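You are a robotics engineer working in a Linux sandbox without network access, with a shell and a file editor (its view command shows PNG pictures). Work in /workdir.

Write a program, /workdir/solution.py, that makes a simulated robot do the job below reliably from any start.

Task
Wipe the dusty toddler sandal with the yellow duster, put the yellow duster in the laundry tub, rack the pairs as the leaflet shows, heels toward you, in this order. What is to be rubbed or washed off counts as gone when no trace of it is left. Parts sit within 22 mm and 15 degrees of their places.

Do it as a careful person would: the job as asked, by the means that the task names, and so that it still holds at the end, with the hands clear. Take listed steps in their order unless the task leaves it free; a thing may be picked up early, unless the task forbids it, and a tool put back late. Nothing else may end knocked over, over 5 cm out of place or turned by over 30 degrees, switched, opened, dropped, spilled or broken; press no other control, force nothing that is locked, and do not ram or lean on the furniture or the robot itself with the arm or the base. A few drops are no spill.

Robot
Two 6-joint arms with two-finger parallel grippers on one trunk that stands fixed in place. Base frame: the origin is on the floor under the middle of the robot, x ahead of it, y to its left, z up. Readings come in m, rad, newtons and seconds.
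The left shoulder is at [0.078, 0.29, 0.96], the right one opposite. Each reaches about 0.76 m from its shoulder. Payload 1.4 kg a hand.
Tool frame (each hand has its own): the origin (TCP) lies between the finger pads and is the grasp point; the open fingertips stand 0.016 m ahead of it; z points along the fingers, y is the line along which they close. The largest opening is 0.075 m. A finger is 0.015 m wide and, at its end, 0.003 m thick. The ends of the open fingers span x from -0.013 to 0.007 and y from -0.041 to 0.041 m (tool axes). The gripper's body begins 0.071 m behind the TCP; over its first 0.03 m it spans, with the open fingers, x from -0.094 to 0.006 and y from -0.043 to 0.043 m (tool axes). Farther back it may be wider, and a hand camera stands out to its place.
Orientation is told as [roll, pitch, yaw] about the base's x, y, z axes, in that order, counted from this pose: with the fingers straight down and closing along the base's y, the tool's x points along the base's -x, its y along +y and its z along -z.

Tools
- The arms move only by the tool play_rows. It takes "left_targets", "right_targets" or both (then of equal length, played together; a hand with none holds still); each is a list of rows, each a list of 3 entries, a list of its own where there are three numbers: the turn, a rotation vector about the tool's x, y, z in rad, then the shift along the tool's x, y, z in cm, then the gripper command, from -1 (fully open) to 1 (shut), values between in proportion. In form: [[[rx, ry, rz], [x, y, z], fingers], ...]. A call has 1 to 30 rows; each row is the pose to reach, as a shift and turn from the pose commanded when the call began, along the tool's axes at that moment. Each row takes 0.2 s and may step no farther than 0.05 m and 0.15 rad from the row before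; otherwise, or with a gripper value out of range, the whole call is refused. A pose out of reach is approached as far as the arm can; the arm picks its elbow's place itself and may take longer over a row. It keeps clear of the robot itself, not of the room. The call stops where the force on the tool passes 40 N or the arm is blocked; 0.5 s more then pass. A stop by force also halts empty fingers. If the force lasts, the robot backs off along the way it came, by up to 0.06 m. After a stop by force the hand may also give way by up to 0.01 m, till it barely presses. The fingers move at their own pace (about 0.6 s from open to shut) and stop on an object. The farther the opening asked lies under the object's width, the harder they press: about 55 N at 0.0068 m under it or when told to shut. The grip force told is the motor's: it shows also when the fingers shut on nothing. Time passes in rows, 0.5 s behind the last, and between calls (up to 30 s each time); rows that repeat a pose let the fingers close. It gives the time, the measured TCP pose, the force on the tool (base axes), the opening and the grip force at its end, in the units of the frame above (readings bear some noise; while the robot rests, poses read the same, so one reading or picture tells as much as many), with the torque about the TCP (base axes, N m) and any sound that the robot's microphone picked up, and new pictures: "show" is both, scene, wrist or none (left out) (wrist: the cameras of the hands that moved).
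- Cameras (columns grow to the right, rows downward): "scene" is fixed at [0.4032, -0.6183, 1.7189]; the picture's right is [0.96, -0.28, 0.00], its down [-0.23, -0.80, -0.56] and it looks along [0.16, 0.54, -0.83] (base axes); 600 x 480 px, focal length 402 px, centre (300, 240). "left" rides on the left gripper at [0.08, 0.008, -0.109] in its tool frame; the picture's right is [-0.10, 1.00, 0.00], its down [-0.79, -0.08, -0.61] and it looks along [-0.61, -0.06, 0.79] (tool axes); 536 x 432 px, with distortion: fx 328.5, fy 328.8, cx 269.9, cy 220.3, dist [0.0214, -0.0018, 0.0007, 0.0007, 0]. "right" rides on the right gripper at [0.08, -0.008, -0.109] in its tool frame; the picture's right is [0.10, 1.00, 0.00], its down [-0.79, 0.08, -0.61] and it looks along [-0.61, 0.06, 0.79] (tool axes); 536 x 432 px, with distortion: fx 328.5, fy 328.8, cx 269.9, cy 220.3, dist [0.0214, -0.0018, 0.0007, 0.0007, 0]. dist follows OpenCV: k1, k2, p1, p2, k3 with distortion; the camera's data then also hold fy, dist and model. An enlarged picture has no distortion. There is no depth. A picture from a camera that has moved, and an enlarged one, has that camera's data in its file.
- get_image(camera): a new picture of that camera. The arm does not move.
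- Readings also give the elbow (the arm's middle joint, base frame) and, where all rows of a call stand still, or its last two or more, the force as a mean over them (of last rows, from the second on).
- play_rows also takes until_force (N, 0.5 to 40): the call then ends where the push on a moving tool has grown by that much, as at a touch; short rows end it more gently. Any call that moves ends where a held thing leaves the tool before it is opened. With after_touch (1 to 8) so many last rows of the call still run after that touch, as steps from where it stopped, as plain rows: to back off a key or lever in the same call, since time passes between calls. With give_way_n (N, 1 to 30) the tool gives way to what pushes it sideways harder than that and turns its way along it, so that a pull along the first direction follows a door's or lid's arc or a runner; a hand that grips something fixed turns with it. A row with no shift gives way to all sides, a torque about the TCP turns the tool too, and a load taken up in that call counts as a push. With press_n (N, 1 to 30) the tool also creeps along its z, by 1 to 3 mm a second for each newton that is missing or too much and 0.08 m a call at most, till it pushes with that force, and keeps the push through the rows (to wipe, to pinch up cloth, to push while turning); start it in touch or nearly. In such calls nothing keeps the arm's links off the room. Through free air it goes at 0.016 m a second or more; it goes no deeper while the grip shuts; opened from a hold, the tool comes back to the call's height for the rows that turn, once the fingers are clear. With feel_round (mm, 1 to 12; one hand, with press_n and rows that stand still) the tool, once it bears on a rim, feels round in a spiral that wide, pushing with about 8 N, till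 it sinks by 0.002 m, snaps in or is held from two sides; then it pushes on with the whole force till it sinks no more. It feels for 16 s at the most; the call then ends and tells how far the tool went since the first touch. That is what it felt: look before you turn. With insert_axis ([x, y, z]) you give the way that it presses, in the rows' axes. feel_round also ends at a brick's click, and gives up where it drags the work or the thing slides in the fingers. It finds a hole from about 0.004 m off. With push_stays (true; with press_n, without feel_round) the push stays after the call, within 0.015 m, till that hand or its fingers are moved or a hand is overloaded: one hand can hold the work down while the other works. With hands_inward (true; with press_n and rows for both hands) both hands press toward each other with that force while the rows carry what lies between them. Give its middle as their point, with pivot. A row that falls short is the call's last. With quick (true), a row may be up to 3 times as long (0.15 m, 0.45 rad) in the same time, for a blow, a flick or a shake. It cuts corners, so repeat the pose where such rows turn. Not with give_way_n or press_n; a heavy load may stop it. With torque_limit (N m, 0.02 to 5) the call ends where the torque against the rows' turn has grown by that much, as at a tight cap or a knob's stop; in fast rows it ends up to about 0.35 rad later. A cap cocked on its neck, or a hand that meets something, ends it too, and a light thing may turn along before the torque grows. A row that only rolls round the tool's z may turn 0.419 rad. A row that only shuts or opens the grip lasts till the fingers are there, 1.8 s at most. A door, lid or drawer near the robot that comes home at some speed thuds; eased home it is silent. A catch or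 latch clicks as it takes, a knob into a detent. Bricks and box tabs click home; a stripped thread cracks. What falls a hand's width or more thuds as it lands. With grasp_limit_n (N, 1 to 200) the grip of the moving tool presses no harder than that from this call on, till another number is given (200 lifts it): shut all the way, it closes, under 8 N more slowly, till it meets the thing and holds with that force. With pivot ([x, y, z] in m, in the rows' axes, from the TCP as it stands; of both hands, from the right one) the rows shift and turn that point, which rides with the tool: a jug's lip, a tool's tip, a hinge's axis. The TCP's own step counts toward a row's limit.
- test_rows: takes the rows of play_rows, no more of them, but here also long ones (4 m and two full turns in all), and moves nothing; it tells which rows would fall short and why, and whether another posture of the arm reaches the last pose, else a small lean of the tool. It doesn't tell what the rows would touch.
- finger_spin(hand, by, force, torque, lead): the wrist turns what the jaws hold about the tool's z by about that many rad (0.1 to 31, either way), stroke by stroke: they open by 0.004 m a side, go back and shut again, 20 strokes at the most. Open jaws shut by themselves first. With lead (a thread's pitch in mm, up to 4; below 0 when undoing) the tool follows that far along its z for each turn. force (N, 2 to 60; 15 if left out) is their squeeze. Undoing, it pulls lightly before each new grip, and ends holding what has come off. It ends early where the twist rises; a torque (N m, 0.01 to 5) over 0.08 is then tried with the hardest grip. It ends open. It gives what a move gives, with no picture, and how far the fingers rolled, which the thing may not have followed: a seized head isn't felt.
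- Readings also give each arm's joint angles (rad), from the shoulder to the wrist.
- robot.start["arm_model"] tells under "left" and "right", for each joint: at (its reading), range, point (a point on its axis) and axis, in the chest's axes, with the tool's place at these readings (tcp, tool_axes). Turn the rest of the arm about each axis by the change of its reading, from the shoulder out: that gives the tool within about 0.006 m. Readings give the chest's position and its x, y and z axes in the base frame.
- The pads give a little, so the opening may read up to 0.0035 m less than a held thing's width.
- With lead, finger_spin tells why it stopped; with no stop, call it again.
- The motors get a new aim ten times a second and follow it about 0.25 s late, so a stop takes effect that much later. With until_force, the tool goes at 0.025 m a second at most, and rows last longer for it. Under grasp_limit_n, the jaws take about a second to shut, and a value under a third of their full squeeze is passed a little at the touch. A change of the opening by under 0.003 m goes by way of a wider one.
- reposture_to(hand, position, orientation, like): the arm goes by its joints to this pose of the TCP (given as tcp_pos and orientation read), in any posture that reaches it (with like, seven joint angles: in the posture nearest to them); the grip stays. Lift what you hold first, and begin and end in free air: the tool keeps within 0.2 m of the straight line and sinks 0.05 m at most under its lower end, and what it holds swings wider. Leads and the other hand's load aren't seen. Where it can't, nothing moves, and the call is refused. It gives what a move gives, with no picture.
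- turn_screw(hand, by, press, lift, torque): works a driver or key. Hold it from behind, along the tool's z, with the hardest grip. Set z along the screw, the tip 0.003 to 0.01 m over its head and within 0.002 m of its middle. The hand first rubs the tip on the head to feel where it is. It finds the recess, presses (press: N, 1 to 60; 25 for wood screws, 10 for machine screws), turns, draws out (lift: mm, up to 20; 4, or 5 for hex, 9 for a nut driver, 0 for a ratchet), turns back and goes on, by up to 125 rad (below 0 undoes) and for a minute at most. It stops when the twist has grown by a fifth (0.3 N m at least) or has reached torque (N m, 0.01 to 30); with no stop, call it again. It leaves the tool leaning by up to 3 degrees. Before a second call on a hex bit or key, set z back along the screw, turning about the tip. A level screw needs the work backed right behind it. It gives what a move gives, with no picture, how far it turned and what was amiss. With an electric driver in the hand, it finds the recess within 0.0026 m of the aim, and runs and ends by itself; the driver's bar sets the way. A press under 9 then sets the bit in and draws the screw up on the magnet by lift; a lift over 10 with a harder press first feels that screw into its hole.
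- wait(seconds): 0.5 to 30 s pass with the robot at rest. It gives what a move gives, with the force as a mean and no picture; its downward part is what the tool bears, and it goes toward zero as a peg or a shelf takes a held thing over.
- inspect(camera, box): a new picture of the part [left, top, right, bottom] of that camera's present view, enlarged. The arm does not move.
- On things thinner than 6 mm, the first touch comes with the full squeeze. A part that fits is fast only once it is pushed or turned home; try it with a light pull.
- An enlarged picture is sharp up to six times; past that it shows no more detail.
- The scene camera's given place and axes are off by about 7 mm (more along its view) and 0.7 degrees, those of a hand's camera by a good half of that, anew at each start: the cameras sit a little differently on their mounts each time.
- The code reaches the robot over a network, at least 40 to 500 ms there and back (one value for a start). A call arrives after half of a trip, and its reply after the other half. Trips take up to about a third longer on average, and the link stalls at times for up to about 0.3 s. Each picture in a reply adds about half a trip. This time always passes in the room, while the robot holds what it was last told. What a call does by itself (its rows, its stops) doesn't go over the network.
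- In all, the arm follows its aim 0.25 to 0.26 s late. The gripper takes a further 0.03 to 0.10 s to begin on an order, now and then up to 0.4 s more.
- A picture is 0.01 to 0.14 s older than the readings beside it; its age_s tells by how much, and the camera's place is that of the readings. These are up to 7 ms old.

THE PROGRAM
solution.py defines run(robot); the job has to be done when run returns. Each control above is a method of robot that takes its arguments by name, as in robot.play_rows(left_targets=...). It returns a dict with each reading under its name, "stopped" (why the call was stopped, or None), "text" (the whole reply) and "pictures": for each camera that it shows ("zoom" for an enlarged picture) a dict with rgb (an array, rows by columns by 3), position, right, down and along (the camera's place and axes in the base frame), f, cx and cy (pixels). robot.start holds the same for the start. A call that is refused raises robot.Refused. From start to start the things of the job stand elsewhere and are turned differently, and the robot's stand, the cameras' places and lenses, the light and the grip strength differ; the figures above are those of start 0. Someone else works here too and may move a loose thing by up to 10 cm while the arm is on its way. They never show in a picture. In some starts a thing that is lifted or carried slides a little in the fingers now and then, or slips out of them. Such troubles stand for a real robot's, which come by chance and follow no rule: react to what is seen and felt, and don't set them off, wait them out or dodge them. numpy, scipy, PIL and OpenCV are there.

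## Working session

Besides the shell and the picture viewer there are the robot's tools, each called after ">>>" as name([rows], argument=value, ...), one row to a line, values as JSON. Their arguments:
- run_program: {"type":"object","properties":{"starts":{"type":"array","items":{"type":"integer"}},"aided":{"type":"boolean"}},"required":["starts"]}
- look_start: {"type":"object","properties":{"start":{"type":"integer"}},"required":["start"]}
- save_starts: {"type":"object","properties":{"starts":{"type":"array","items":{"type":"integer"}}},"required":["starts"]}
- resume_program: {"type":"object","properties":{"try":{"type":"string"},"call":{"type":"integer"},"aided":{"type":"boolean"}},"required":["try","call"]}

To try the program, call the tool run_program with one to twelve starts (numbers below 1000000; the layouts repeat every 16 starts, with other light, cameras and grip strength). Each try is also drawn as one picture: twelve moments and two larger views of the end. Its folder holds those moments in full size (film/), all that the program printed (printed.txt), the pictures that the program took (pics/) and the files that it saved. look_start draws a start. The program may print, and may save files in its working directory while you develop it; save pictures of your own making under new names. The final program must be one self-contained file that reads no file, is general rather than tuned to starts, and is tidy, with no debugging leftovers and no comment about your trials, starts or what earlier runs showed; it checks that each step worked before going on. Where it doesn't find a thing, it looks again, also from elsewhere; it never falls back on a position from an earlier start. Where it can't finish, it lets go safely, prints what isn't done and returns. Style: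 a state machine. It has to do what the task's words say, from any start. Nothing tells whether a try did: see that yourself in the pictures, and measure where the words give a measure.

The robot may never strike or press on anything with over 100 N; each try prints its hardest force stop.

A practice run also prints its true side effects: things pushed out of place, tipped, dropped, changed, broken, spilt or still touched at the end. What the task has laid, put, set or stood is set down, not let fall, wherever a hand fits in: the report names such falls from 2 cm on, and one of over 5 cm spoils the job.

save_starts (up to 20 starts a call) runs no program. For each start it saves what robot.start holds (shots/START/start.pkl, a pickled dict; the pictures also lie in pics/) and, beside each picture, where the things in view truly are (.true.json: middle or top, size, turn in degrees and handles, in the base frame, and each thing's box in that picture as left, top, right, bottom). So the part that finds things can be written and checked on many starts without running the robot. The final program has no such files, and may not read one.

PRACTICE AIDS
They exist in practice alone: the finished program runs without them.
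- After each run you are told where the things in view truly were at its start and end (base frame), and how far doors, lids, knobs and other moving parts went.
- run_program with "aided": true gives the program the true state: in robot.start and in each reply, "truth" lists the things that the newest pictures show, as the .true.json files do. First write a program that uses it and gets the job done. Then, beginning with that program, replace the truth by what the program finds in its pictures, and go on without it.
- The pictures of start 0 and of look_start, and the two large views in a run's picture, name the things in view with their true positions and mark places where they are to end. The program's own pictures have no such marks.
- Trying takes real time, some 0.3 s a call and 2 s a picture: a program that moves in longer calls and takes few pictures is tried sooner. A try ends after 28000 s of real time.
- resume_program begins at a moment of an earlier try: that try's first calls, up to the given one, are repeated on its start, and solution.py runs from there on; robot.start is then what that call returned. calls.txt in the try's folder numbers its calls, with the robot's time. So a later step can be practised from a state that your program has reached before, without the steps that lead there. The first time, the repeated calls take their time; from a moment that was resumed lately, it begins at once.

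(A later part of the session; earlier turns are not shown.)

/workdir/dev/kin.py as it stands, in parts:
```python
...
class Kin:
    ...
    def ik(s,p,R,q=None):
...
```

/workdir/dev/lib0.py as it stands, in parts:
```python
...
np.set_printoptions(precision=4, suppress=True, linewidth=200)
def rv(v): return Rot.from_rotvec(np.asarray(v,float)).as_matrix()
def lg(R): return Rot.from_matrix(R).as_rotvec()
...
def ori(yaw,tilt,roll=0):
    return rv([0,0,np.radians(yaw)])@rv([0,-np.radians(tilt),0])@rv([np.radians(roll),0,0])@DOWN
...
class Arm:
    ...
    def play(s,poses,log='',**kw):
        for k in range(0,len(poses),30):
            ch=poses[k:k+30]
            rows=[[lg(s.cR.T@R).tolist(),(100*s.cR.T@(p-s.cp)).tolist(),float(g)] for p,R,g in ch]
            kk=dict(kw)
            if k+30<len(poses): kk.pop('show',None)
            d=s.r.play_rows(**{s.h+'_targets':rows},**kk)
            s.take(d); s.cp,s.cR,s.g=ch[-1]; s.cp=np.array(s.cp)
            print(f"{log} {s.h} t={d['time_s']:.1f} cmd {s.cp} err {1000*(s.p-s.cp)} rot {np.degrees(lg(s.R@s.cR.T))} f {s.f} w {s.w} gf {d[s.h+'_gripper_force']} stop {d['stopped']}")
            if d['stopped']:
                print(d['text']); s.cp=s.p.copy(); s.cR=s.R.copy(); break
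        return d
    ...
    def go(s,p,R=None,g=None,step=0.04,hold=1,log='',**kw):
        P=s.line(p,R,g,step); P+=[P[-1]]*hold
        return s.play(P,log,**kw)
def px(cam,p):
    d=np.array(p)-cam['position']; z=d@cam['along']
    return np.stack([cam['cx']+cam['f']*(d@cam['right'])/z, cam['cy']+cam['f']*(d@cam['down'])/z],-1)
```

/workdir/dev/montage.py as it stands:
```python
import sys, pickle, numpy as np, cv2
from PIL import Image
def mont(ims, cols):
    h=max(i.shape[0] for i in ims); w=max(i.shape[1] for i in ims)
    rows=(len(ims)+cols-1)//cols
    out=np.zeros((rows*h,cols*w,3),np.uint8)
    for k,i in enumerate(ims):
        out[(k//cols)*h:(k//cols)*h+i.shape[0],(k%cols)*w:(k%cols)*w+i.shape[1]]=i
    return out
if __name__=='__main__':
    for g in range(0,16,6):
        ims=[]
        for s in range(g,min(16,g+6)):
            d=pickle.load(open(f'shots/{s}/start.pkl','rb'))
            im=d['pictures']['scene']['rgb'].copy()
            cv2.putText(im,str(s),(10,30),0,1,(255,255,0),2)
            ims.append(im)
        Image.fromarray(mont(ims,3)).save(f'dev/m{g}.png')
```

>>> run_program(starts=[8], aided=true)

```text
start 8: the program crashed; ended at 3 s after 2 calls; force stops 0; side effects: none; picture: runs/004_start8/film.png
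truly, at the start (base frame, m): yellow duster middle [0.732, 0.449, 0.751]; dusty toddler sandal middle [0.535, 0.102, 0.763], turned -82.0 degrees; tub top [0.76, -0.406, 0.744], turned -79.0 degrees; toddler clog middle [0.512, 0.219, 0.765], turned -70.0 degrees; toddler clog middle [0.519, 0.503, 0.765], turned 40.0 degrees; toddler sandal middle [0.517, -0.116, 0.763], turned -88.0 degrees; toddler trainer middle [0.53, -0.243, 0.775], turned -108.0 degrees; toddler trainer middle [0.524, 0.337, 0.775], turned -106.0 degrees; toddler slip-on middle [0.541, -0.403, 0.767], turned -90.0 degrees; toddler slip-on middle [0.545, 0.019, 0.767], turned -90.0 degrees
truly, at the end (base frame, m): yellow duster middle [0.732, 0.449, 0.751]; dusty toddler sandal middle [0.535, 0.102, 0.763], turned -82.0 degrees; tub top [0.76, -0.406, 0.744], turned -79.0 degrees; toddler clog middle [0.512, 0.219, 0.765], turned -70.0 degrees; toddler clog middle [0.519, 0.503, 0.765], turned 40.0 degrees; toddler sandal middle [0.517, -0.116, 0.763], turned -88.0 degrees; toddler trainer middle [0.53, -0.243, 0.775], turned -108.0 degrees; toddler trainer middle [0.524, 0.337, 0.775], turned -106.0 degrees; toddler slip-on middle [0.541, -0.403, 0.767], turned -90.0 degrees; toddler slip-on middle [0.545, 0.019, 0.767], turned -90.0 degrees
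toddler clog left t=2.2 cmd [0.449 0.503 0.93 ] err [ -46.6 -113.7   26. ] rot [-0.3889 -4.2083  0.2408] f [-4.   0.1 -1.7] w 0.0753 gf 0.0 stop None
Traceback (most recent call last):
  File "solution.py", line 48, in run
    z=robot.inspect(camera=h,box=[int(u[0]-150),max(0,int(u[1]-120)),int(u[0]+150),max(0,int(u[1]-120))+240])
Refused: 539 is not a number from 0 to 536
```

```bash
cd /workdir; cat runs/004_start8/calls.txt; python3 - <<'EOF'
import sys; sys.path.insert(0,'dev')
from kin import *
d=pickle.load(open('shots/8/start.pkl','rb'))
K=Kin(d['arm_model']['left'])
for p,t in (([0.449,0.503,0.93],-12),([0.449-.0466,0.503-.1137,0.956],-8),([0.44,0.503,0.90],0),([0.45,0.1,0.90],0)):
    q,e=K.ik(np.array(p),ori(0,t)); print(p,t,q.round(2),round(e,4))
EOF
cat > dev/e1.py <<'EOF'
def run(robot):
    A={h:Arm(robot,h) for h in('left','right')}
    out=[]
    T=[t for t in robot.start['truth'] if 'toddler' in t['name'] and 'rack' not in t['name']]
    T.sort(key=lambda t:-abs(t['centre'][1]))
    for i,t in enumerate(T):
        c=np.array(t['centre']); h='left' if c[1]>0 else 'right'; a=A[h]
        t0=time.time()
        d=a.go([0.425,c[1],0.87],ori(0,0),hold=2,log=t['name'],show='wrist')
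        if i==0: print(d['text'])
        cam=d['pictures'][h]; u=px(cam,c)
        x0=int(np.clip(u[0]-150,0,236)); y0=int(np.clip(u[1]-120,0,192))
        z=robot.inspect(camera=h,box=[x0,y0,x0+300,y0+240])
        print('real',time.time()-t0)
        out.append((t,d,z))
        if i==5: A['right'].go([0.3,-0.3,0.95],ori(0,0))
    a=A['left']
    a.go([0.35,0.3,0.95],ori(0,0))
    print(robot.test_rows(left_targets=[[[0,0,0],[-30,0,0],-1]]))
    d=a.go([0.6,0.3,0.95],ori(0,0),log='too far'); print(d['text'])
    a.cp=a.p.copy(); a.cR=a.R.copy()
    d=a.go(a.p+[-0.1,0,0],log='back'); print(d['text'])
    pickle.dump(out,open('e1.pkl','wb'))
EOF
cat dev/lib0.py dev/e1.py > solution.py
```

```text
1 2.2 s play_rows
[0.449, 0.503, 0.93] -12 [-0.41  0.98  0.61  1.52  1.66 -0.41] 0.112
[0.4024, 0.3893, 0.956] -8 [-0.21  0.64  1.11  1.52  1.6  -0.21] 0.0043
[0.44, 0.503, 0.9] 0 [-0.45  0.85  0.94  1.35  1.57 -0.45] 0.0
[0.45, 0.1, 0.9] 0 [0.43 0.9  0.85 1.39 1.57 0.43] 0.0
```

>>> run_program(starts=[8], aided=true)

```text
start 8: the program ran to its end; ended at 26 s after 21 calls; force stops 0; side effects: none; picture: runs/005_start8/film.png
truly, at the start (base frame, m): yellow duster middle [0.732, 0.449, 0.751]; dusty toddler sandal middle [0.535, 0.102, 0.763], turned -82.0 degrees; tub top [0.76, -0.406, 0.744], turned -79.0 degrees; toddler clog middle [0.512, 0.219, 0.765], turned -70.0 degrees; toddler clog middle [0.519, 0.503, 0.765], turned 40.0 degrees; toddler sandal middle [0.517, -0.116, 0.763], turned -88.0 degrees; toddler trainer middle [0.53, -0.243, 0.775], turned -108.0 degrees; toddler trainer middle [0.524, 0.337, 0.775], turned -106.0 degrees; toddler slip-on middle [0.541, -0.403, 0.767], turned -90.0 degrees; toddler slip-on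 middle [0.545, 0.019, 0.767], turned -90.0 degrees
truly, at the end (base frame, m): yellow duster middle [0.732, 0.449, 0.751]; dusty toddler sandal middle [0.535, 0.102, 0.763], turned -82.0 degrees; tub top [0.76, -0.406, 0.744], turned -79.0 degrees; toddler clog middle [0.512, 0.219, 0.765], turned -70.0 degrees; toddler clog middle [0.519, 0.503, 0.765], turned 40.0 degrees; toddler sandal middle [0.517, -0.116, 0.763], turned -88.0 degrees; toddler trainer middle [0.53, -0.243, 0.775], turned -108.0 degrees; toddler trainer middle [0.524, 0.337, 0.775], turned -106.0 degrees; toddler slip-on middle [0.541, -0.403, 0.767], turned -90.0 degrees; toddler slip-on middle [0.545, 0.019, 0.767], turned -90.0 degrees
, 'foot_top_z': [0.74, 0.81]}, {'name': 'toddler trainer', 'centre': [0.524, 0.337, 0.775], 'size': [0.053, 0.147, 0.07], 'yaw': -106.0, 'tilt': 0, 'foot_top_z': [0.74, 0.81]}, {'name': 'toddler slip-on', 'centre': [0.541, -0.403, 0.767], 'size': [0.05, 0.144, 0.054], 'yaw': -90.0, 'tilt': 0, 'foot_top_z': [0.74, 0.794]}, {'name': 'toddler slip-on', 'centre': [0.545, 0.019, 0.767], 'size': [0.05, 0.144, 0.054], 'yaw': -90.0, 'tilt': 0, 'foot_top_z': [0.74, 0.794]}], 'pictures': {}}
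too far left t=24.9 cmd [0.6  0.3  0.95] err [-119.9    0.3    3.5] rot [-0.0009 -0.9167 -0.1146] f [1.8 0.2 1.1] w 0.0753 gf 0.0 stop None
time_s: 24.9
left_tcp_pos: [0.4801, 0.3003, 0.9535]
left_orientation: [0.0, -0.016, -0.002]
left_wrist_force: [1.8, 0.2, 1.1]
left_ft_torque: [-0.01, 0.02, 0.02]
left_gripper_width: 0.0753
left_gripper_force: 0.0
left_joint angles: [0.0, 0.826, 0.0, 0.763, 1.538, 1.571, -0.002]
left_elbow: [0.2749, 0.2997, 1.1387]
left hand out of reach, approached as far as the arm can: row 4 (row 4: joint 4 at its end (1 is at the shoulder); short by 0.013 m and 0.0 rad)
right_tcp_pos: [0.305, -0.3006, 0.9492]
right_orientation: [0.0, -0.003, -0.005]
right_wrist_force: [0.9, 0.1, 0.0]
right_ft_torque: [-0.03, -0.01, -0.01]
right_gripper_width: 0.0751
right_gripper_force: 0.1
right_joint angles: [-0.002, 0.068, 0.0, 1.876, 1.194, 1.571, 0.002]
right_elbow: [0.0978, -0.2976, 1.2222]
left joints allow a turn about the tool's z of: [2.094, -2.094]
chest position: [-0.0, 0.0003, 0.9599]
chest axes: [[1.0, 0.0, 0.0], [0.0, 1.0, 0.0], [0.0, 0.0, 1.0]]
back left t=26.3 cmd [0.3801 0.3003 0.9535] err [ 2.3 -0.4 -5.9] rot [0.0018 0.9167 0.    ] f [ 1.5  0.3 -0.1] w 0.0753 gf 0.0 stop None
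time_s: 26.3
left_tcp_pos: [0.3824, 0.2999, 0.9476]
left_orientation: [0.0, 0.0, -0.002]
left_wrist_force: [1.5, 0.3, -0.1]
left_ft_torque: [0.0, 0.0, 0.01]
left_gripper_width: 0.0753
left_gripper_force: 0.0
left_joint angles: [0.0, 0.367, 0.0, 1.517, 1.257, 1.571, 0.0]
left_elbow: [0.1747, 0.3013, 1.2063]
right_tcp_pos: [0.3049, -0.3006, 0.9492]
right_orientation: [0.0, -0.003, -0.004]
right_wrist_force: [1.7, 0.8, 1.0]
right_ft_torque: [-0.01, -0.02, -0.05]
right_gripper_width: 0.0751
right_gripper_force: 0.1
right_joint angles: [-0.002, 0.068, 0.0, 1.876, 1.194, 1.571, 0.002]
right_elbow: [0.0978, -0.2976, 1.2222]
left joints allow a turn about the tool's z of: [2.094, -2.094]
chest position: [-0.0, 0.0003, 0.9599]
chest axes: [[1.0, 0.0, 0.0], [0.0, 1.0, 0.0], [0.0, 0.0, 1.0]]
```

```bash
cd /workdir; ls runs/005_start8; grep -E "^(toddler|dusty|real)" runs/005_start8/printed.txt | cut -c1-200; grep -o "'text': .\{0,300\}" runs/005_start8/printed.txt | head -3;  python3 - <<'EOF'
import sys; sys.path.insert(0,'dev')
from montage import mont
import glob, numpy as np
from PIL import Image
fs=sorted(glob.glob('runs/005_start8/pics/*zoom*.png'))
ims=[np.array(Image.open(f).convert('RGB')) for f in fs]
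Image.fromarray(mont(ims,4)).save('dev/a.png')
EOF
```

```text
calls.txt
e1.pkl
film
film.png
pics
printed.txt
solution.py
toddler clog left t=3.3 cmd [0.425 0.503 0.87 ] err [-1.8 -1.4  2.9] rot [ 0.5157 -0.0568  0.1148] f [-1.8  0.  -0.6] w 0.0753 gf 0.1 stop None
real 5.283366441726685
toddler slip-on right t=5.8 cmd [ 0.425 -0.403  0.87 ] err [-3.1 -0.2  2.9] rot [-0.4011 -0.0004  0.1146] f [-2.  -0.2 -0.2] w 0.0751 gf 0.1 stop None
real 4.546940565109253
toddler trainer left t=8.2 cmd [0.425 0.337 0.87 ] err [ 0.1  2.8 -2.7] rot [ 0.0017  0.6875 -0.2865] f [ 2.   0.1 -0.4] w 0.0753 gf 0.1 stop None
real 3.8588409423828125
toddler trainer right t=10.5 cmd [ 0.425 -0.243  0.87 ] err [-1.2 -0.5  0. ] rot [0.1144 0.1148 0.1718] f [-1.7 -0.2 -0.4] w 0.0751 gf 0.1 stop None
real 3.350717067718506
toddler clog left t=12.5 cmd [0.425 0.219 0.87 ] err [0.4 2.8 2.7] rot [-0.2878 -0.5149 -0.2878] f [-2.2  1.2  0.3] w 0.0753 gf 0.0 stop None
real 3.492709159851074
toddler sandal right t=14.6 cmd [ 0.425 -0.116  0.87 ] err [ 0.8 -0.3  1.8] rot [ 0.5161 -0.2857  0.1732] f [-2.9 -1.9 -0.4] w 0.0751 gf 0.0 stop None
real 3.78110933303833
dusty toddler sandal left t=18.6 cmd [0.425 0.102 0.87 ] err [-0.9  2.3  3. ] rot [-0.5167 -0.2847 -0.4024] f [-2.   0.2 -0.8] w 0.0753 gf 0.0 stop None
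real 3.674227237701416
toddler slip-on left t=20.5 cmd [0.425 0.019 0.87 ] err [-1.4  0.8  4.3] rot [-0.6305 -0.113  -0.2871] f [-2.9  2.  -0.6] w 0.0753 gf 0.0 stop None
real 3.7763123512268066
'text': 'left hand would fall short: row 1 (row 1: joint 4 at its end (1 is at the shoulder); short by 0.172 m and 0.0 rad; no clear posture reaches the last pose from here)', 'left hand would fall short': 'row 1 (row 1: joint 4 at its end (1 is at the shoulder); short by 0.172 m and 0.0 rad; no clear postu
```

View /workdir/dev/a.png

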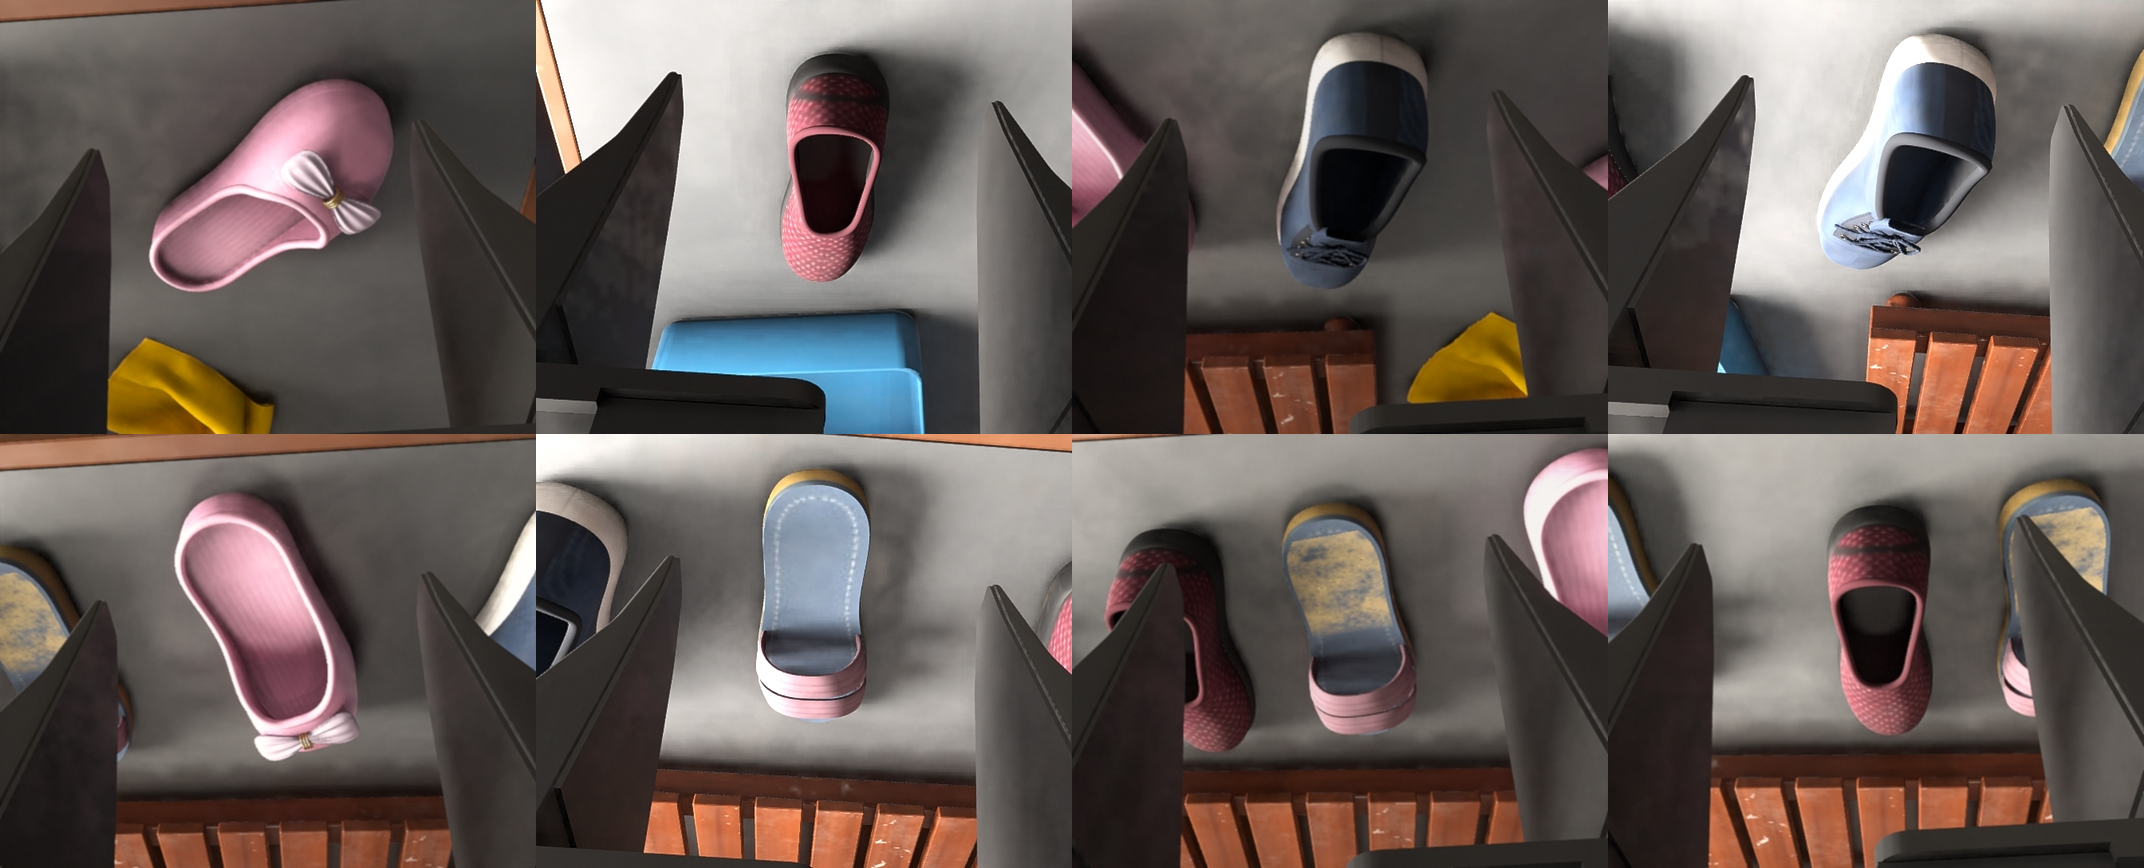

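```bash
cd /workdir
python3 - <<'EOF'
s=open('/workdir/dev/lib0.py').read()
s=s.replace("def rv(v)","LOG=open('log.txt','w')\ndef print(*a):\n    LOG.write(' '.join(str(x) for x in a)+'\\n'); LOG.flush()\ndef rv(v)",1)
s=s.replace("if d['stopped']:\n                print(d['text']);","if d['stopped'] or 'out of reach' in d['text']:\n                print('   !!',[l for l in d['text'].split('\\n') if not l.startswith(('left_','right_','chest','time'))]);")
s+='''
def zoom(robot,cam,p,w=100,camera='scene'):
    H,W=cam['rgb'].shape[:2]; h=int(round(w*H/W)); u=px(cam,p)
    x0=int(np.clip(u[0]-w/2,0,W-w)); y0=int(np.clip(u[1]-h/2,0,H-h))
    return robot.inspect(camera=camera,box=[x0,y0,x0+w,y0+h])
def things(d,name):
    return [t for t in d['truth'] if name in t['name']]
'''
open('/workdir/dev/lib0.py','w').write(s)
EOF
cat > dev/e2.py <<'EOF'
def run(robot):
    A={h:Arm(robot,h) for h in('left','right')}
    cam=robot.start['pictures']['scene']; a=A['left']; out=[]
    a.go([0.45,0.3,0.95],ori(0,20))
    for p,R,g in (([0.62,0.25,0.93],ori(0,45),-1),([0.62,0.25,0.93],ori(0,45),1),([0.5,0.3,0.9],ori(0,10),-1),([0.48,0.3,0.9],ori(80,0),-1),([0.48,0.3,0.9],ori(-80,0),1)):
        d=a.go(p,R,g,hold=3)
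        out.append((d,zoom(robot,cam,a.p-0.07*a.R[:,2],200)))
    pickle.dump(out,open('e2.pkl','wb'))
EOF
cat dev/lib0.py dev/e2.py > solution.py
```

```text
(no output)
```

>>> run_program(starts=[12], aided=true)

```text
start 12: the program ran to its end; ended at 19 s after 11 calls; force stops 0; side effects: none; picture: runs/006_start12/film.png
truly, at the start (base frame, m): yellow duster middle [0.732, 0.449, 0.751]; dusty toddler sandal middle [0.528, 0.122, 0.763], turned -102.0 degrees; tub top [0.783, -0.384, 0.744], turned -95.0 degrees; toddler clog middle [0.527, 0.219, 0.765], turned -90.0 degrees; toddler clog middle [0.58, 0.52, 0.765], turned -35.0 degrees; toddler sandal middle [0.52, -0.12, 0.763], turned 76.0 degrees; toddler trainer middle [0.538, -0.22, 0.775], turned -84.0 degrees; toddler trainer middle [0.53, 0.297, 0.775], turned -85.0 degrees; toddler slip-on middle [0.522, -0.379, 0.767], turned 86.0 degrees; toddler slip-on middle [0.528, 0.004, 0.767], turned -83.0 degrees
truly, at the end (base frame, m): yellow duster middle [0.732, 0.449, 0.751]; dusty toddler sandal middle [0.528, 0.122, 0.763], turned -102.0 degrees; tub top [0.783, -0.384, 0.744], turned -95.0 degrees; toddler clog middle [0.527, 0.219, 0.765], turned -90.0 degrees; toddler clog middle [0.58, 0.52, 0.765], turned -35.0 degrees; toddler sandal middle [0.52, -0.12, 0.763], turned 76.0 degrees; toddler trainer middle [0.538, -0.22, 0.775], turned -84.0 degrees; toddler trainer middle [0.53, 0.297, 0.775], turned -85.0 degrees; toddler slip-on middle [0.522, -0.379, 0.767], turned 86.0 degrees; toddler slip-on middle [0.528, 0.004, 0.767], turned -83.0 degrees; toddler shoe rack middle [0.721, 0.05, 0.771], turned -90.0 degrees
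```

```bash
cd /workdir; cat runs/006_start12/log.txt | cut -c1-220; cat > dev/show.py <<'EOF'
import sys,glob; sys.path.insert(0,'/workdir/dev')
from montage import mont
import numpy as np, cv2
from PIL import Image
# usage: show.py glob cols [scale] [gamma] [slice]
fs=sorted(glob.glob(sys.argv[1])); cols=int(sys.argv[2]); sc=float(sys.argv[3]) if len(sys.argv)>3 else 1; g=float(sys.argv[4]) if len(sys.argv)>4 else 1
if len(sys.argv)>5: fs=eval('fs[%s]'%sys.argv[5]) if ':' in sys.argv[5] else [fs[int(i)] for i in sys.argv[5].split(',')]
ims=[]
for f in fs:
    im=(255*(np.array(Image.open(f).convert('RGB'))/255.)**g).astype(np.uint8)
    im=cv2.resize(im,None,fx=sc,fy=sc,interpolation=cv2.INTER_AREA)
    cv2.putText(im,f.split('/')[-1][:-4],(3,14),0,0.45,(255,255,0),1); ims.append(im)
Image.fromarray(mont(ims,cols)).save('/workdir/dev/a.png'); print(len(fs))
EOF
python3 dev/show.py 'runs/006_start12/pics/*zoom.png' 3 1 0.55
```

```text
 left t=2.3 cmd [0.45 0.3  0.95] err [-4.  -0.3  0.5] rot [-0.2147  0.2909 -0.4216] f [-3.3  0.2 -1.2] w 0.0751 gf 0.0 stop None
 left t=4.5 cmd [0.62 0.25 0.93] err [-3.9  0.4  2. ] rot [ 0.0824  0.4237 -0.2057] f [-3.   0.4 -0.9] w 0.0751 gf 0.0 stop None
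 left t=6.6 cmd [0.62 0.25 0.93] err [-1.3  0.4  3. ] rot [-0.0003 -0.2064 -0.1719] f [-0.6  0.7  0.7] w 0.0 gf 38.0 stop None
 left t=9.1 cmd [0.5 0.3 0.9] err [ 0.2 -1.1  2.2] rot [ 0.1692 -0.3132  0.0303] f [-3.6 -0.9 -0.8] w 0.0752 gf 0.1 stop None
 left t=12.9 cmd [0.48 0.3  0.9 ] err [-0.6 -0.5 -4.7] rot [ 0.2608  0.4769 -0.4727] f [ 2.5 -0.8  0.5] w 0.0752 gf 0.1 stop None
 left t=18.8 cmd [0.48 0.3  0.9 ] err [-1.   1.  -5.5] rot [0.0473 0.7071 0.4172] f [ 1.2 -0.1  0.1] w 0.0003 gf 38.5 stop None
5
```

View /workdir/dev/a.png

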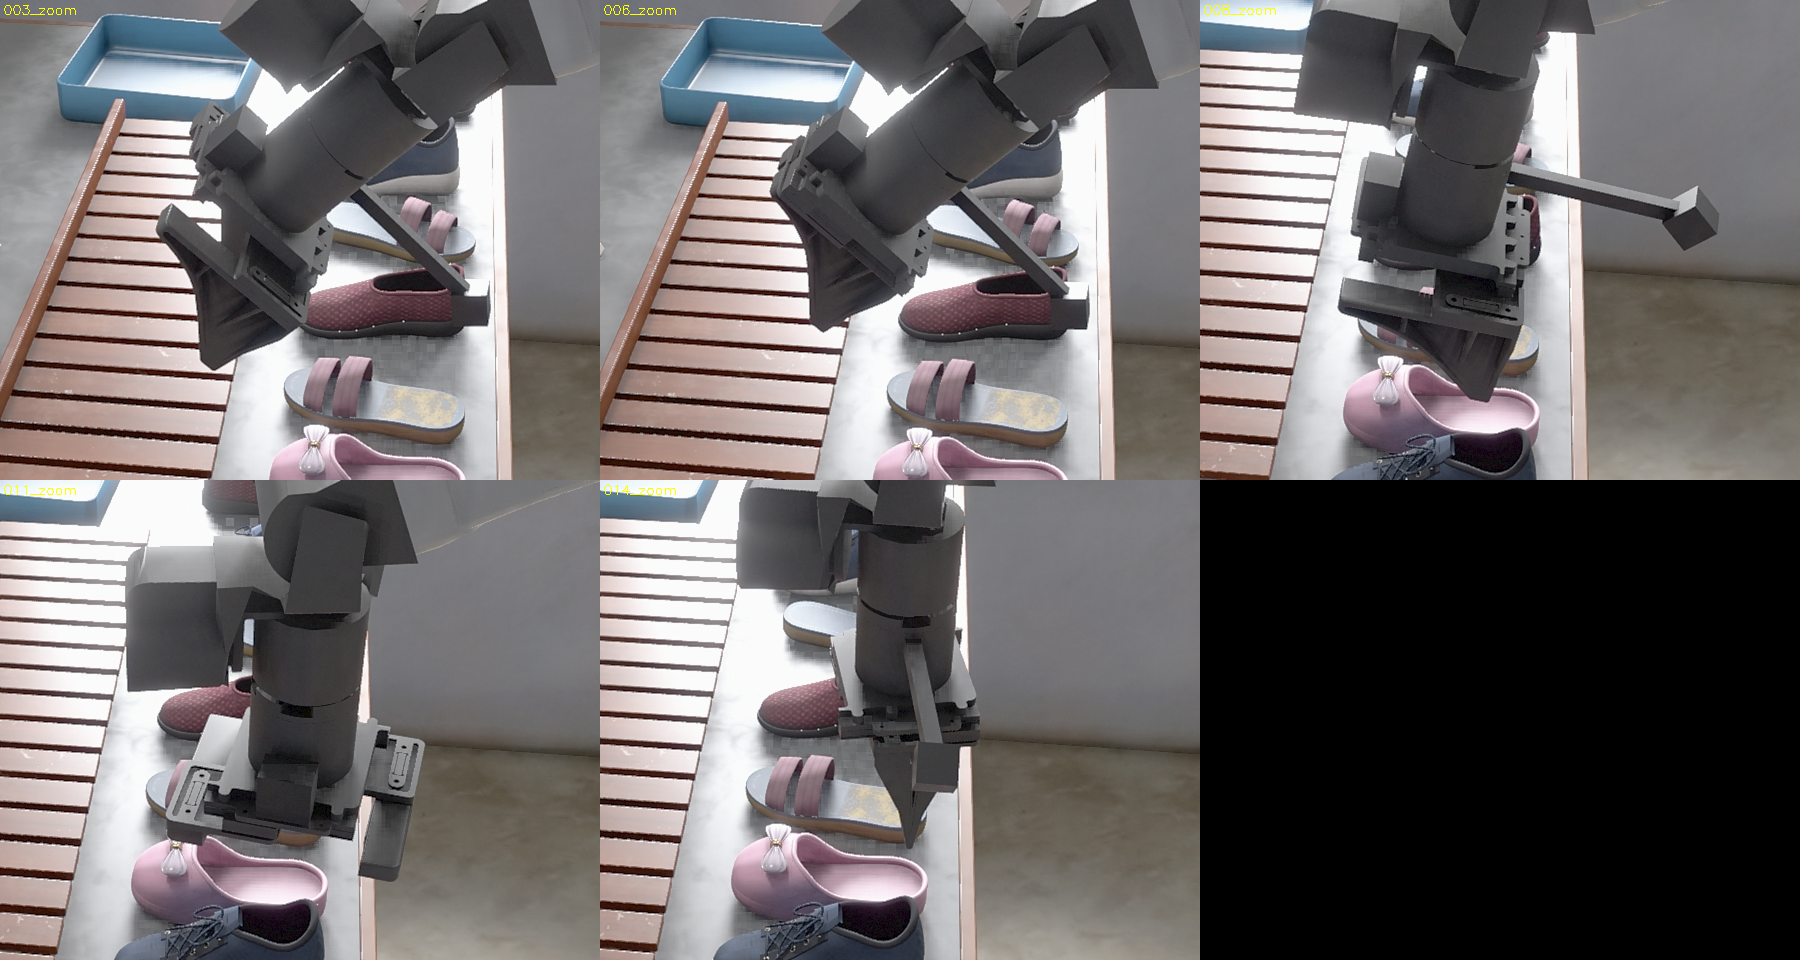

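```bash
cd /workdir; cat > dev/util.py <<'EOF'
import numpy as np, cv2, pickle, json, glob, sys
from PIL import Image
from scipy.spatial.transform import Rotation as Rot
sys.path.insert(0,'/workdir/dev')
from montage import mont
np.set_printoptions(precision=4, suppress=True, linewidth=200)
def rv(v): return Rot.from_rotvec(np.asarray(v,float)).as_matrix()
def lg(R): return Rot.from_matrix(R).as_rotvec()
DOWN=np.diag([-1.,1,-1])
def readR(o): return Rot.from_euler('xyz',o).as_matrix()@DOWN
def px(cam,p):
    d=np.array(p)-cam['position']; z=d@cam['along']
    return np.stack([cam['cx']+cam['f']*(d@cam['right'])/z, cam['cy']+cam['f']*(d@cam['down'])/z],-1)
def save(im,name='a'): Image.fromarray(np.clip(im,0,255).astype(np.uint8)).save(f'/workdir/dev/{name}.png')
def gam(im,g=0.6): return (255*(im/255.)**g).astype(np.uint8)
def poly(im,u,c,closed=False,t=1): cv2.polylines(im,[np.round(np.array(u)*16).astype(np.int32)],closed,c,t,cv2.LINE_AA,4)
EOF
python3 - <<'EOF'
import sys; sys.path.insert(0,'dev')
from util import *
out=pickle.load(open('runs/006_start12/e2.pkl','rb'))
ims=[]
for i,plane in ((0,'y+'),(1,'y0'),(4,'x0')):
    d,z=out[i]; cam=z['pictures']['zoom']; p=np.array(d['left_tcp_pos']); R=readR(d['left_orientation'])
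    im=cv2.resize(gam(cam['rgb'],0.5),None,fx=2,fy=2,interpolation=cv2.INTER_CUBIC)
    P=lambda q:px(cam,p+np.array(q)@R.T)*2
    if plane!='x0':
        y=0.04 if plane=='y+' else 0
        for x in np.arange(-0.1,0.101,0.02): poly(im,P([[x,y,0.02],[x,y,-0.14]]),(255,0,0) if abs(x)<1e-6 else (0,255,0))
        for zz in np.arange(-0.14,0.021,0.02): poly(im,P([[-0.1,y,zz],[0.1,y,zz]]),(255,0,0) if abs(zz)<1e-6 else (0,255,0))
    else:
        for y in np.arange(-0.06,0.061,0.02): poly(im,P([[0,y,0.02],[0,y,-0.14]]),(255,0,0) if abs(y)<1e-6 else (0,255,0))
        for zz in np.arange(-0.14,0.021,0.02): poly(im,P([[0,-0.06,zz],[0,0.06,zz]]),(255,0,0) if abs(zz)<1e-6 else (0,255,0))
    cv2.circle(im,tuple(P([0.08,0.008,-0.109]).astype(int)),5,(255,255,0),-1)
    ims.append(im[150:850,250:1050])
save(mont(ims,3))
EOF
```

```text
(no output)
```

View /workdir/dev/a.png

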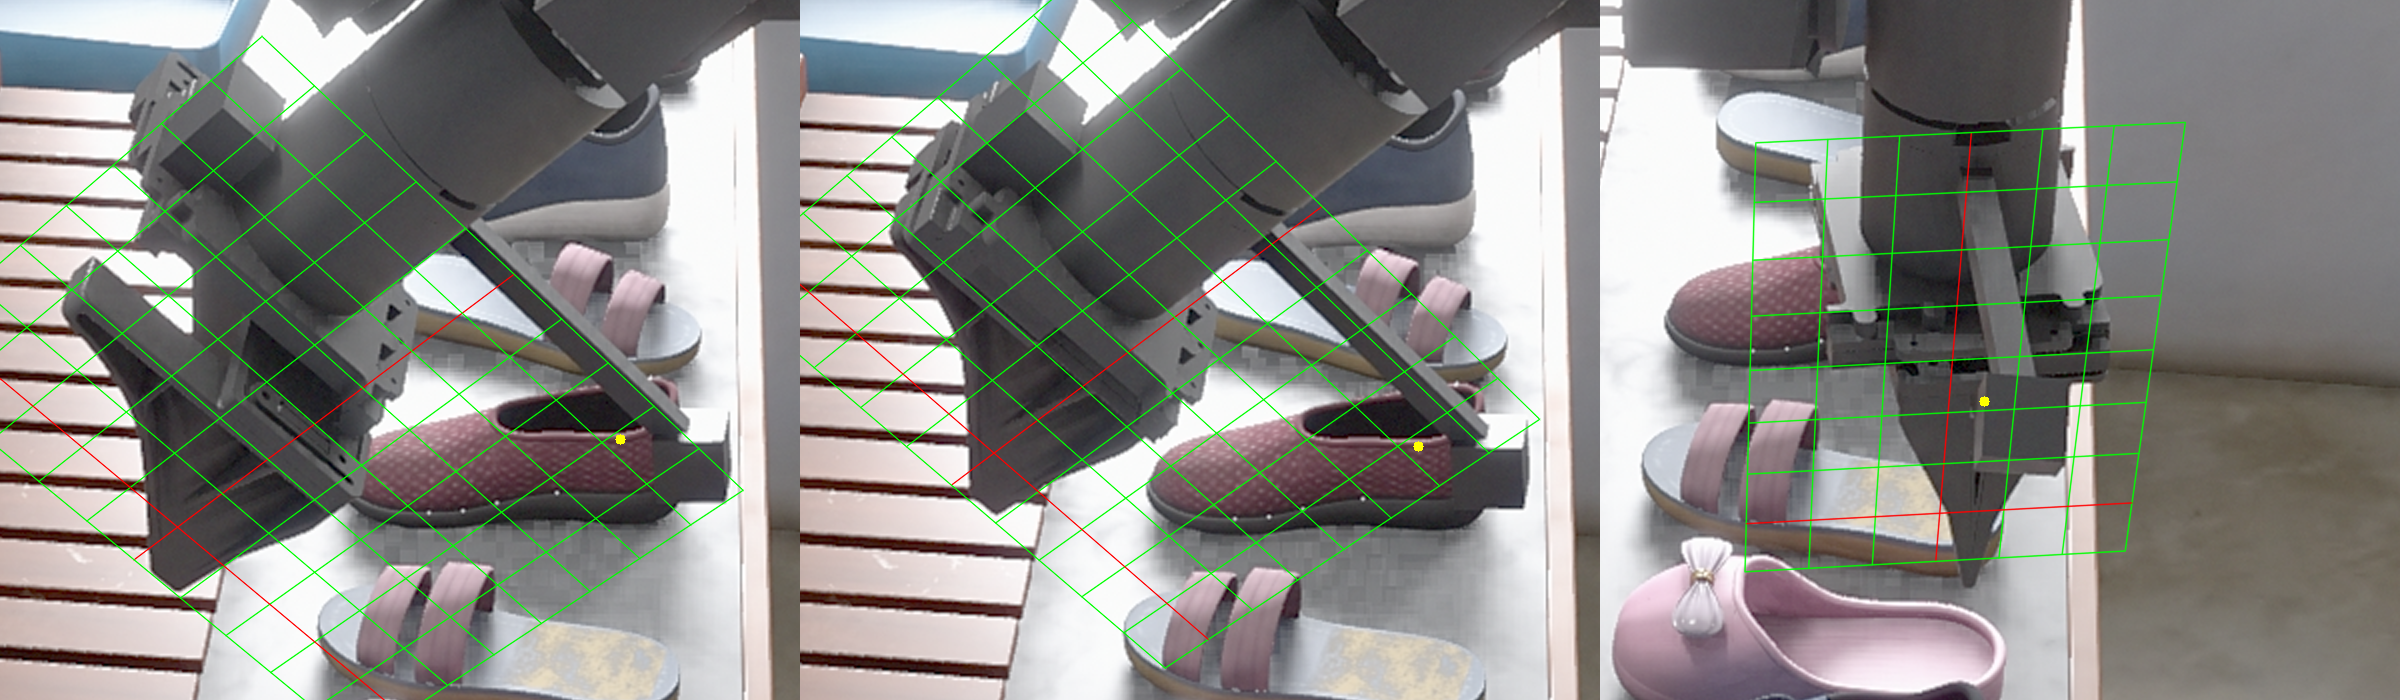

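```bash
cd /workdir
cat > dev/e3.py <<'EOF'
def run(robot):
    A={h:Arm(robot,h) for h in('left','right')}
    cam=robot.start['pictures']['scene']; a=A['left']; out=[]
    du=things(robot.start,'duster')[0]; c=np.array(du['centre']); s=things(robot.start,'dusty')[0]
    g=c+[-0.025,-0.005,0]; g[2]=0.757
    R=ori(12,42)
    a.go([0.45,0.35,0.95],ori(5,20),g=-0.6)
    d=a.go(g+[0,0,0.07],R,hold=2,show='wrist')
    d=a.go(g+[0,0,-0.015],step=0.01,hold=0,until_force=5,log='touch',show='wrist')
    zoom(robot,cam,a.p,130)
    d=a.go(a.cp,g=1,hold=4,log='shut',show='wrist'); print(things(d,'duster'))
    zoom(robot,cam,a.p,130)
    d=a.go(a.cp+[-0.04,0,0.17],hold=1,log='lift',show='wrist'); print(things(d,'duster'))
    zoom(robot,cam,a.p-[0,0,0.04],130)
    sc=np.array(s['centre']); ya=np.radians(s['yaw']+90); u=np.array([np.cos(ya),np.sin(ya),0])
    w=sc-0.035*u; w[2]=0.90
    d=a.go(w,ori(-15,10),hold=3,log='over',show='wrist'); print(things(d,'duster'))
    zoom(robot,cam,a.p-[0,0,0.06],130)
EOF
cat dev/lib0.py dev/e3.py > solution.py
```

```text
(no output)
```

>>> run_program(starts=[6], aided=true)

```text
start 6: the program ran to its end; ended at 17 s after 10 calls; force stops 0; side effects: none; picture: runs/007_start6/film.png
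truly, at the start (base frame, m): yellow duster middle [0.732, 0.449, 0.751]; dusty toddler sandal middle [0.52, 0.111, 0.763], turned -97.0 degrees; tub top [0.786, -0.39, 0.744], turned -98.0 degrees; toddler clog middle [0.543, 0.21, 0.765], turned -78.0 degrees; toddler clog middle [0.522, 0.486, 0.765], turned -3.0 degrees; toddler sandal middle [0.538, -0.096, 0.763], turned -94.0 degrees; toddler trainer middle [0.531, -0.213, 0.775], turned -106.0 degrees; toddler trainer middle [0.536, 0.307, 0.775], turned -99.0 degrees; toddler slip-on middle [0.551, -0.392, 0.767], turned -58.0 degrees; toddler slip-on middle [0.533, -0.01, 0.767], turned -85.0 degrees
truly, at the end (base frame, m): yellow duster middle [0.732, 0.449, 0.751]; dusty toddler sandal middle [0.52, 0.111, 0.763], turned -97.0 degrees; tub top [0.786, -0.39, 0.744], turned -98.0 degrees; toddler clog middle [0.543, 0.21, 0.765], turned -78.0 degrees; toddler clog middle [0.522, 0.486, 0.765], turned -3.0 degrees; toddler sandal middle [0.538, -0.096, 0.763], turned -94.0 degrees; toddler trainer middle [0.531, -0.213, 0.775], turned -106.0 degrees; toddler trainer middle [0.536, 0.307, 0.775], turned -99.0 degrees; toddler slip-on middle [0.551, -0.392, 0.767], turned -58.0 degrees; toddler slip-on middle [0.533, -0.01, 0.767], turned -85.0 degrees; toddler shoe rack middle [0.721, 0.05, 0.771], turned -90.0 degrees
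```

```bash
cd /workdir; cat runs/007_start6/log.txt | cut -c1-260; python3 dev/show.py 'runs/007_start6/pics/0[0-9][1-9]_*.png' 4 0.8 0.7
```

```text
 left t=2.1 cmd [0.45 0.35 0.95] err [-3.6 -2.   2. ] rot [-0.3907  0.1428 -0.3238] f [-2.   0.5 -0.4] w 0.0602 gf 0.1 stop None
 left t=4.6 cmd [0.707 0.444 0.827] err [-3.2 -3.2  7.9] rot [ 0.164  -0.3734 -0.5212] f [-2.1 -0.6  1.5] w 0.0602 gf 0.2 stop None
   !! ['left hand out of reach, approached as far as the arm can: row 8 (row 8: the arm is stretched; short by 0.006 m and 0.0 rad)', "left joints allow a turn about the tool's z of: [0.524, -0.524]"]
touch left t=6.8 cmd [0.707 0.444 0.742] err [-6.1 -4.2 59.2] rot [-0.2705  1.3482 -0.1146] f [-4.5 -1.4  0.1] w 0.0602 gf 0.0 stop stopped in row 4 (left hand): the force on the tool changed by as much as was asked; the commanded pose now lies on the row's li
   !! ["left joints allow a turn about the tool's z of: [2.094, -2.094]", "stopped in row 4 (left hand): the force on the tool changed by as much as was asked; the commanded pose now lies on the row's line, as far along as the tool got"]
shut left t=9.6 cmd [0.7009 0.4398 0.8012] err [-0.9 -0.1 -5.9] rot [-0.1298  0.2078 -0.075 ] f [ 2.3  0.5 -0.2] w 0.0 gf 43.4 stop None
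[{'name': 'yellow duster', 'centre': [0.732, 0.449, 0.751], 'corners': [[0.716, 0.501, 0.745], [0.641, 0.423, 0.741], [0.72, 0.372, 0.748], [0.787, 0.409, 0.742]], 'top_z': 0.773}]
lift left t=12.0 cmd [0.6609 0.4398 0.9712] err [  5.2  -1.2 -31.9] rot [-0.1249  0.6178  0.2865] f [ 0.  -0.6 -1.3] w 0.0 gf 43.8 stop None
   !! ['left hand out of reach, approached as far as the arm can: row 5 (row 5: the arm is stretched; short by 0.024 m and 0.0 rad)', "left joints allow a turn about the tool's z of: [2.094, -2.094]"]
[{'name': 'yellow duster', 'centre': [0.732, 0.449, 0.751], 'corners': [[0.716, 0.501, 0.745], [0.641, 0.423, 0.741], [0.72, 0.372, 0.748], [0.787, 0.409, 0.742]], 'top_z': 0.773}]
over left t=16.0 cmd [0.4853 0.1153 0.9   ] err [-0.0609  2.2346  8.8   ] rot [ 0.0112 -1.4562 -0.4527] f [-2.8  1.3  0.5] w 0.0 gf 43.9 stop None
[{'name': 'yellow duster', 'centre': [0.732, 0.449, 0.751], 'corners': [[0.716, 0.501, 0.745], [0.641, 0.423, 0.741], [0.72, 0.372, 0.748], [0.787, 0.409, 0.742]], 'top_z': 0.773}]
9
```

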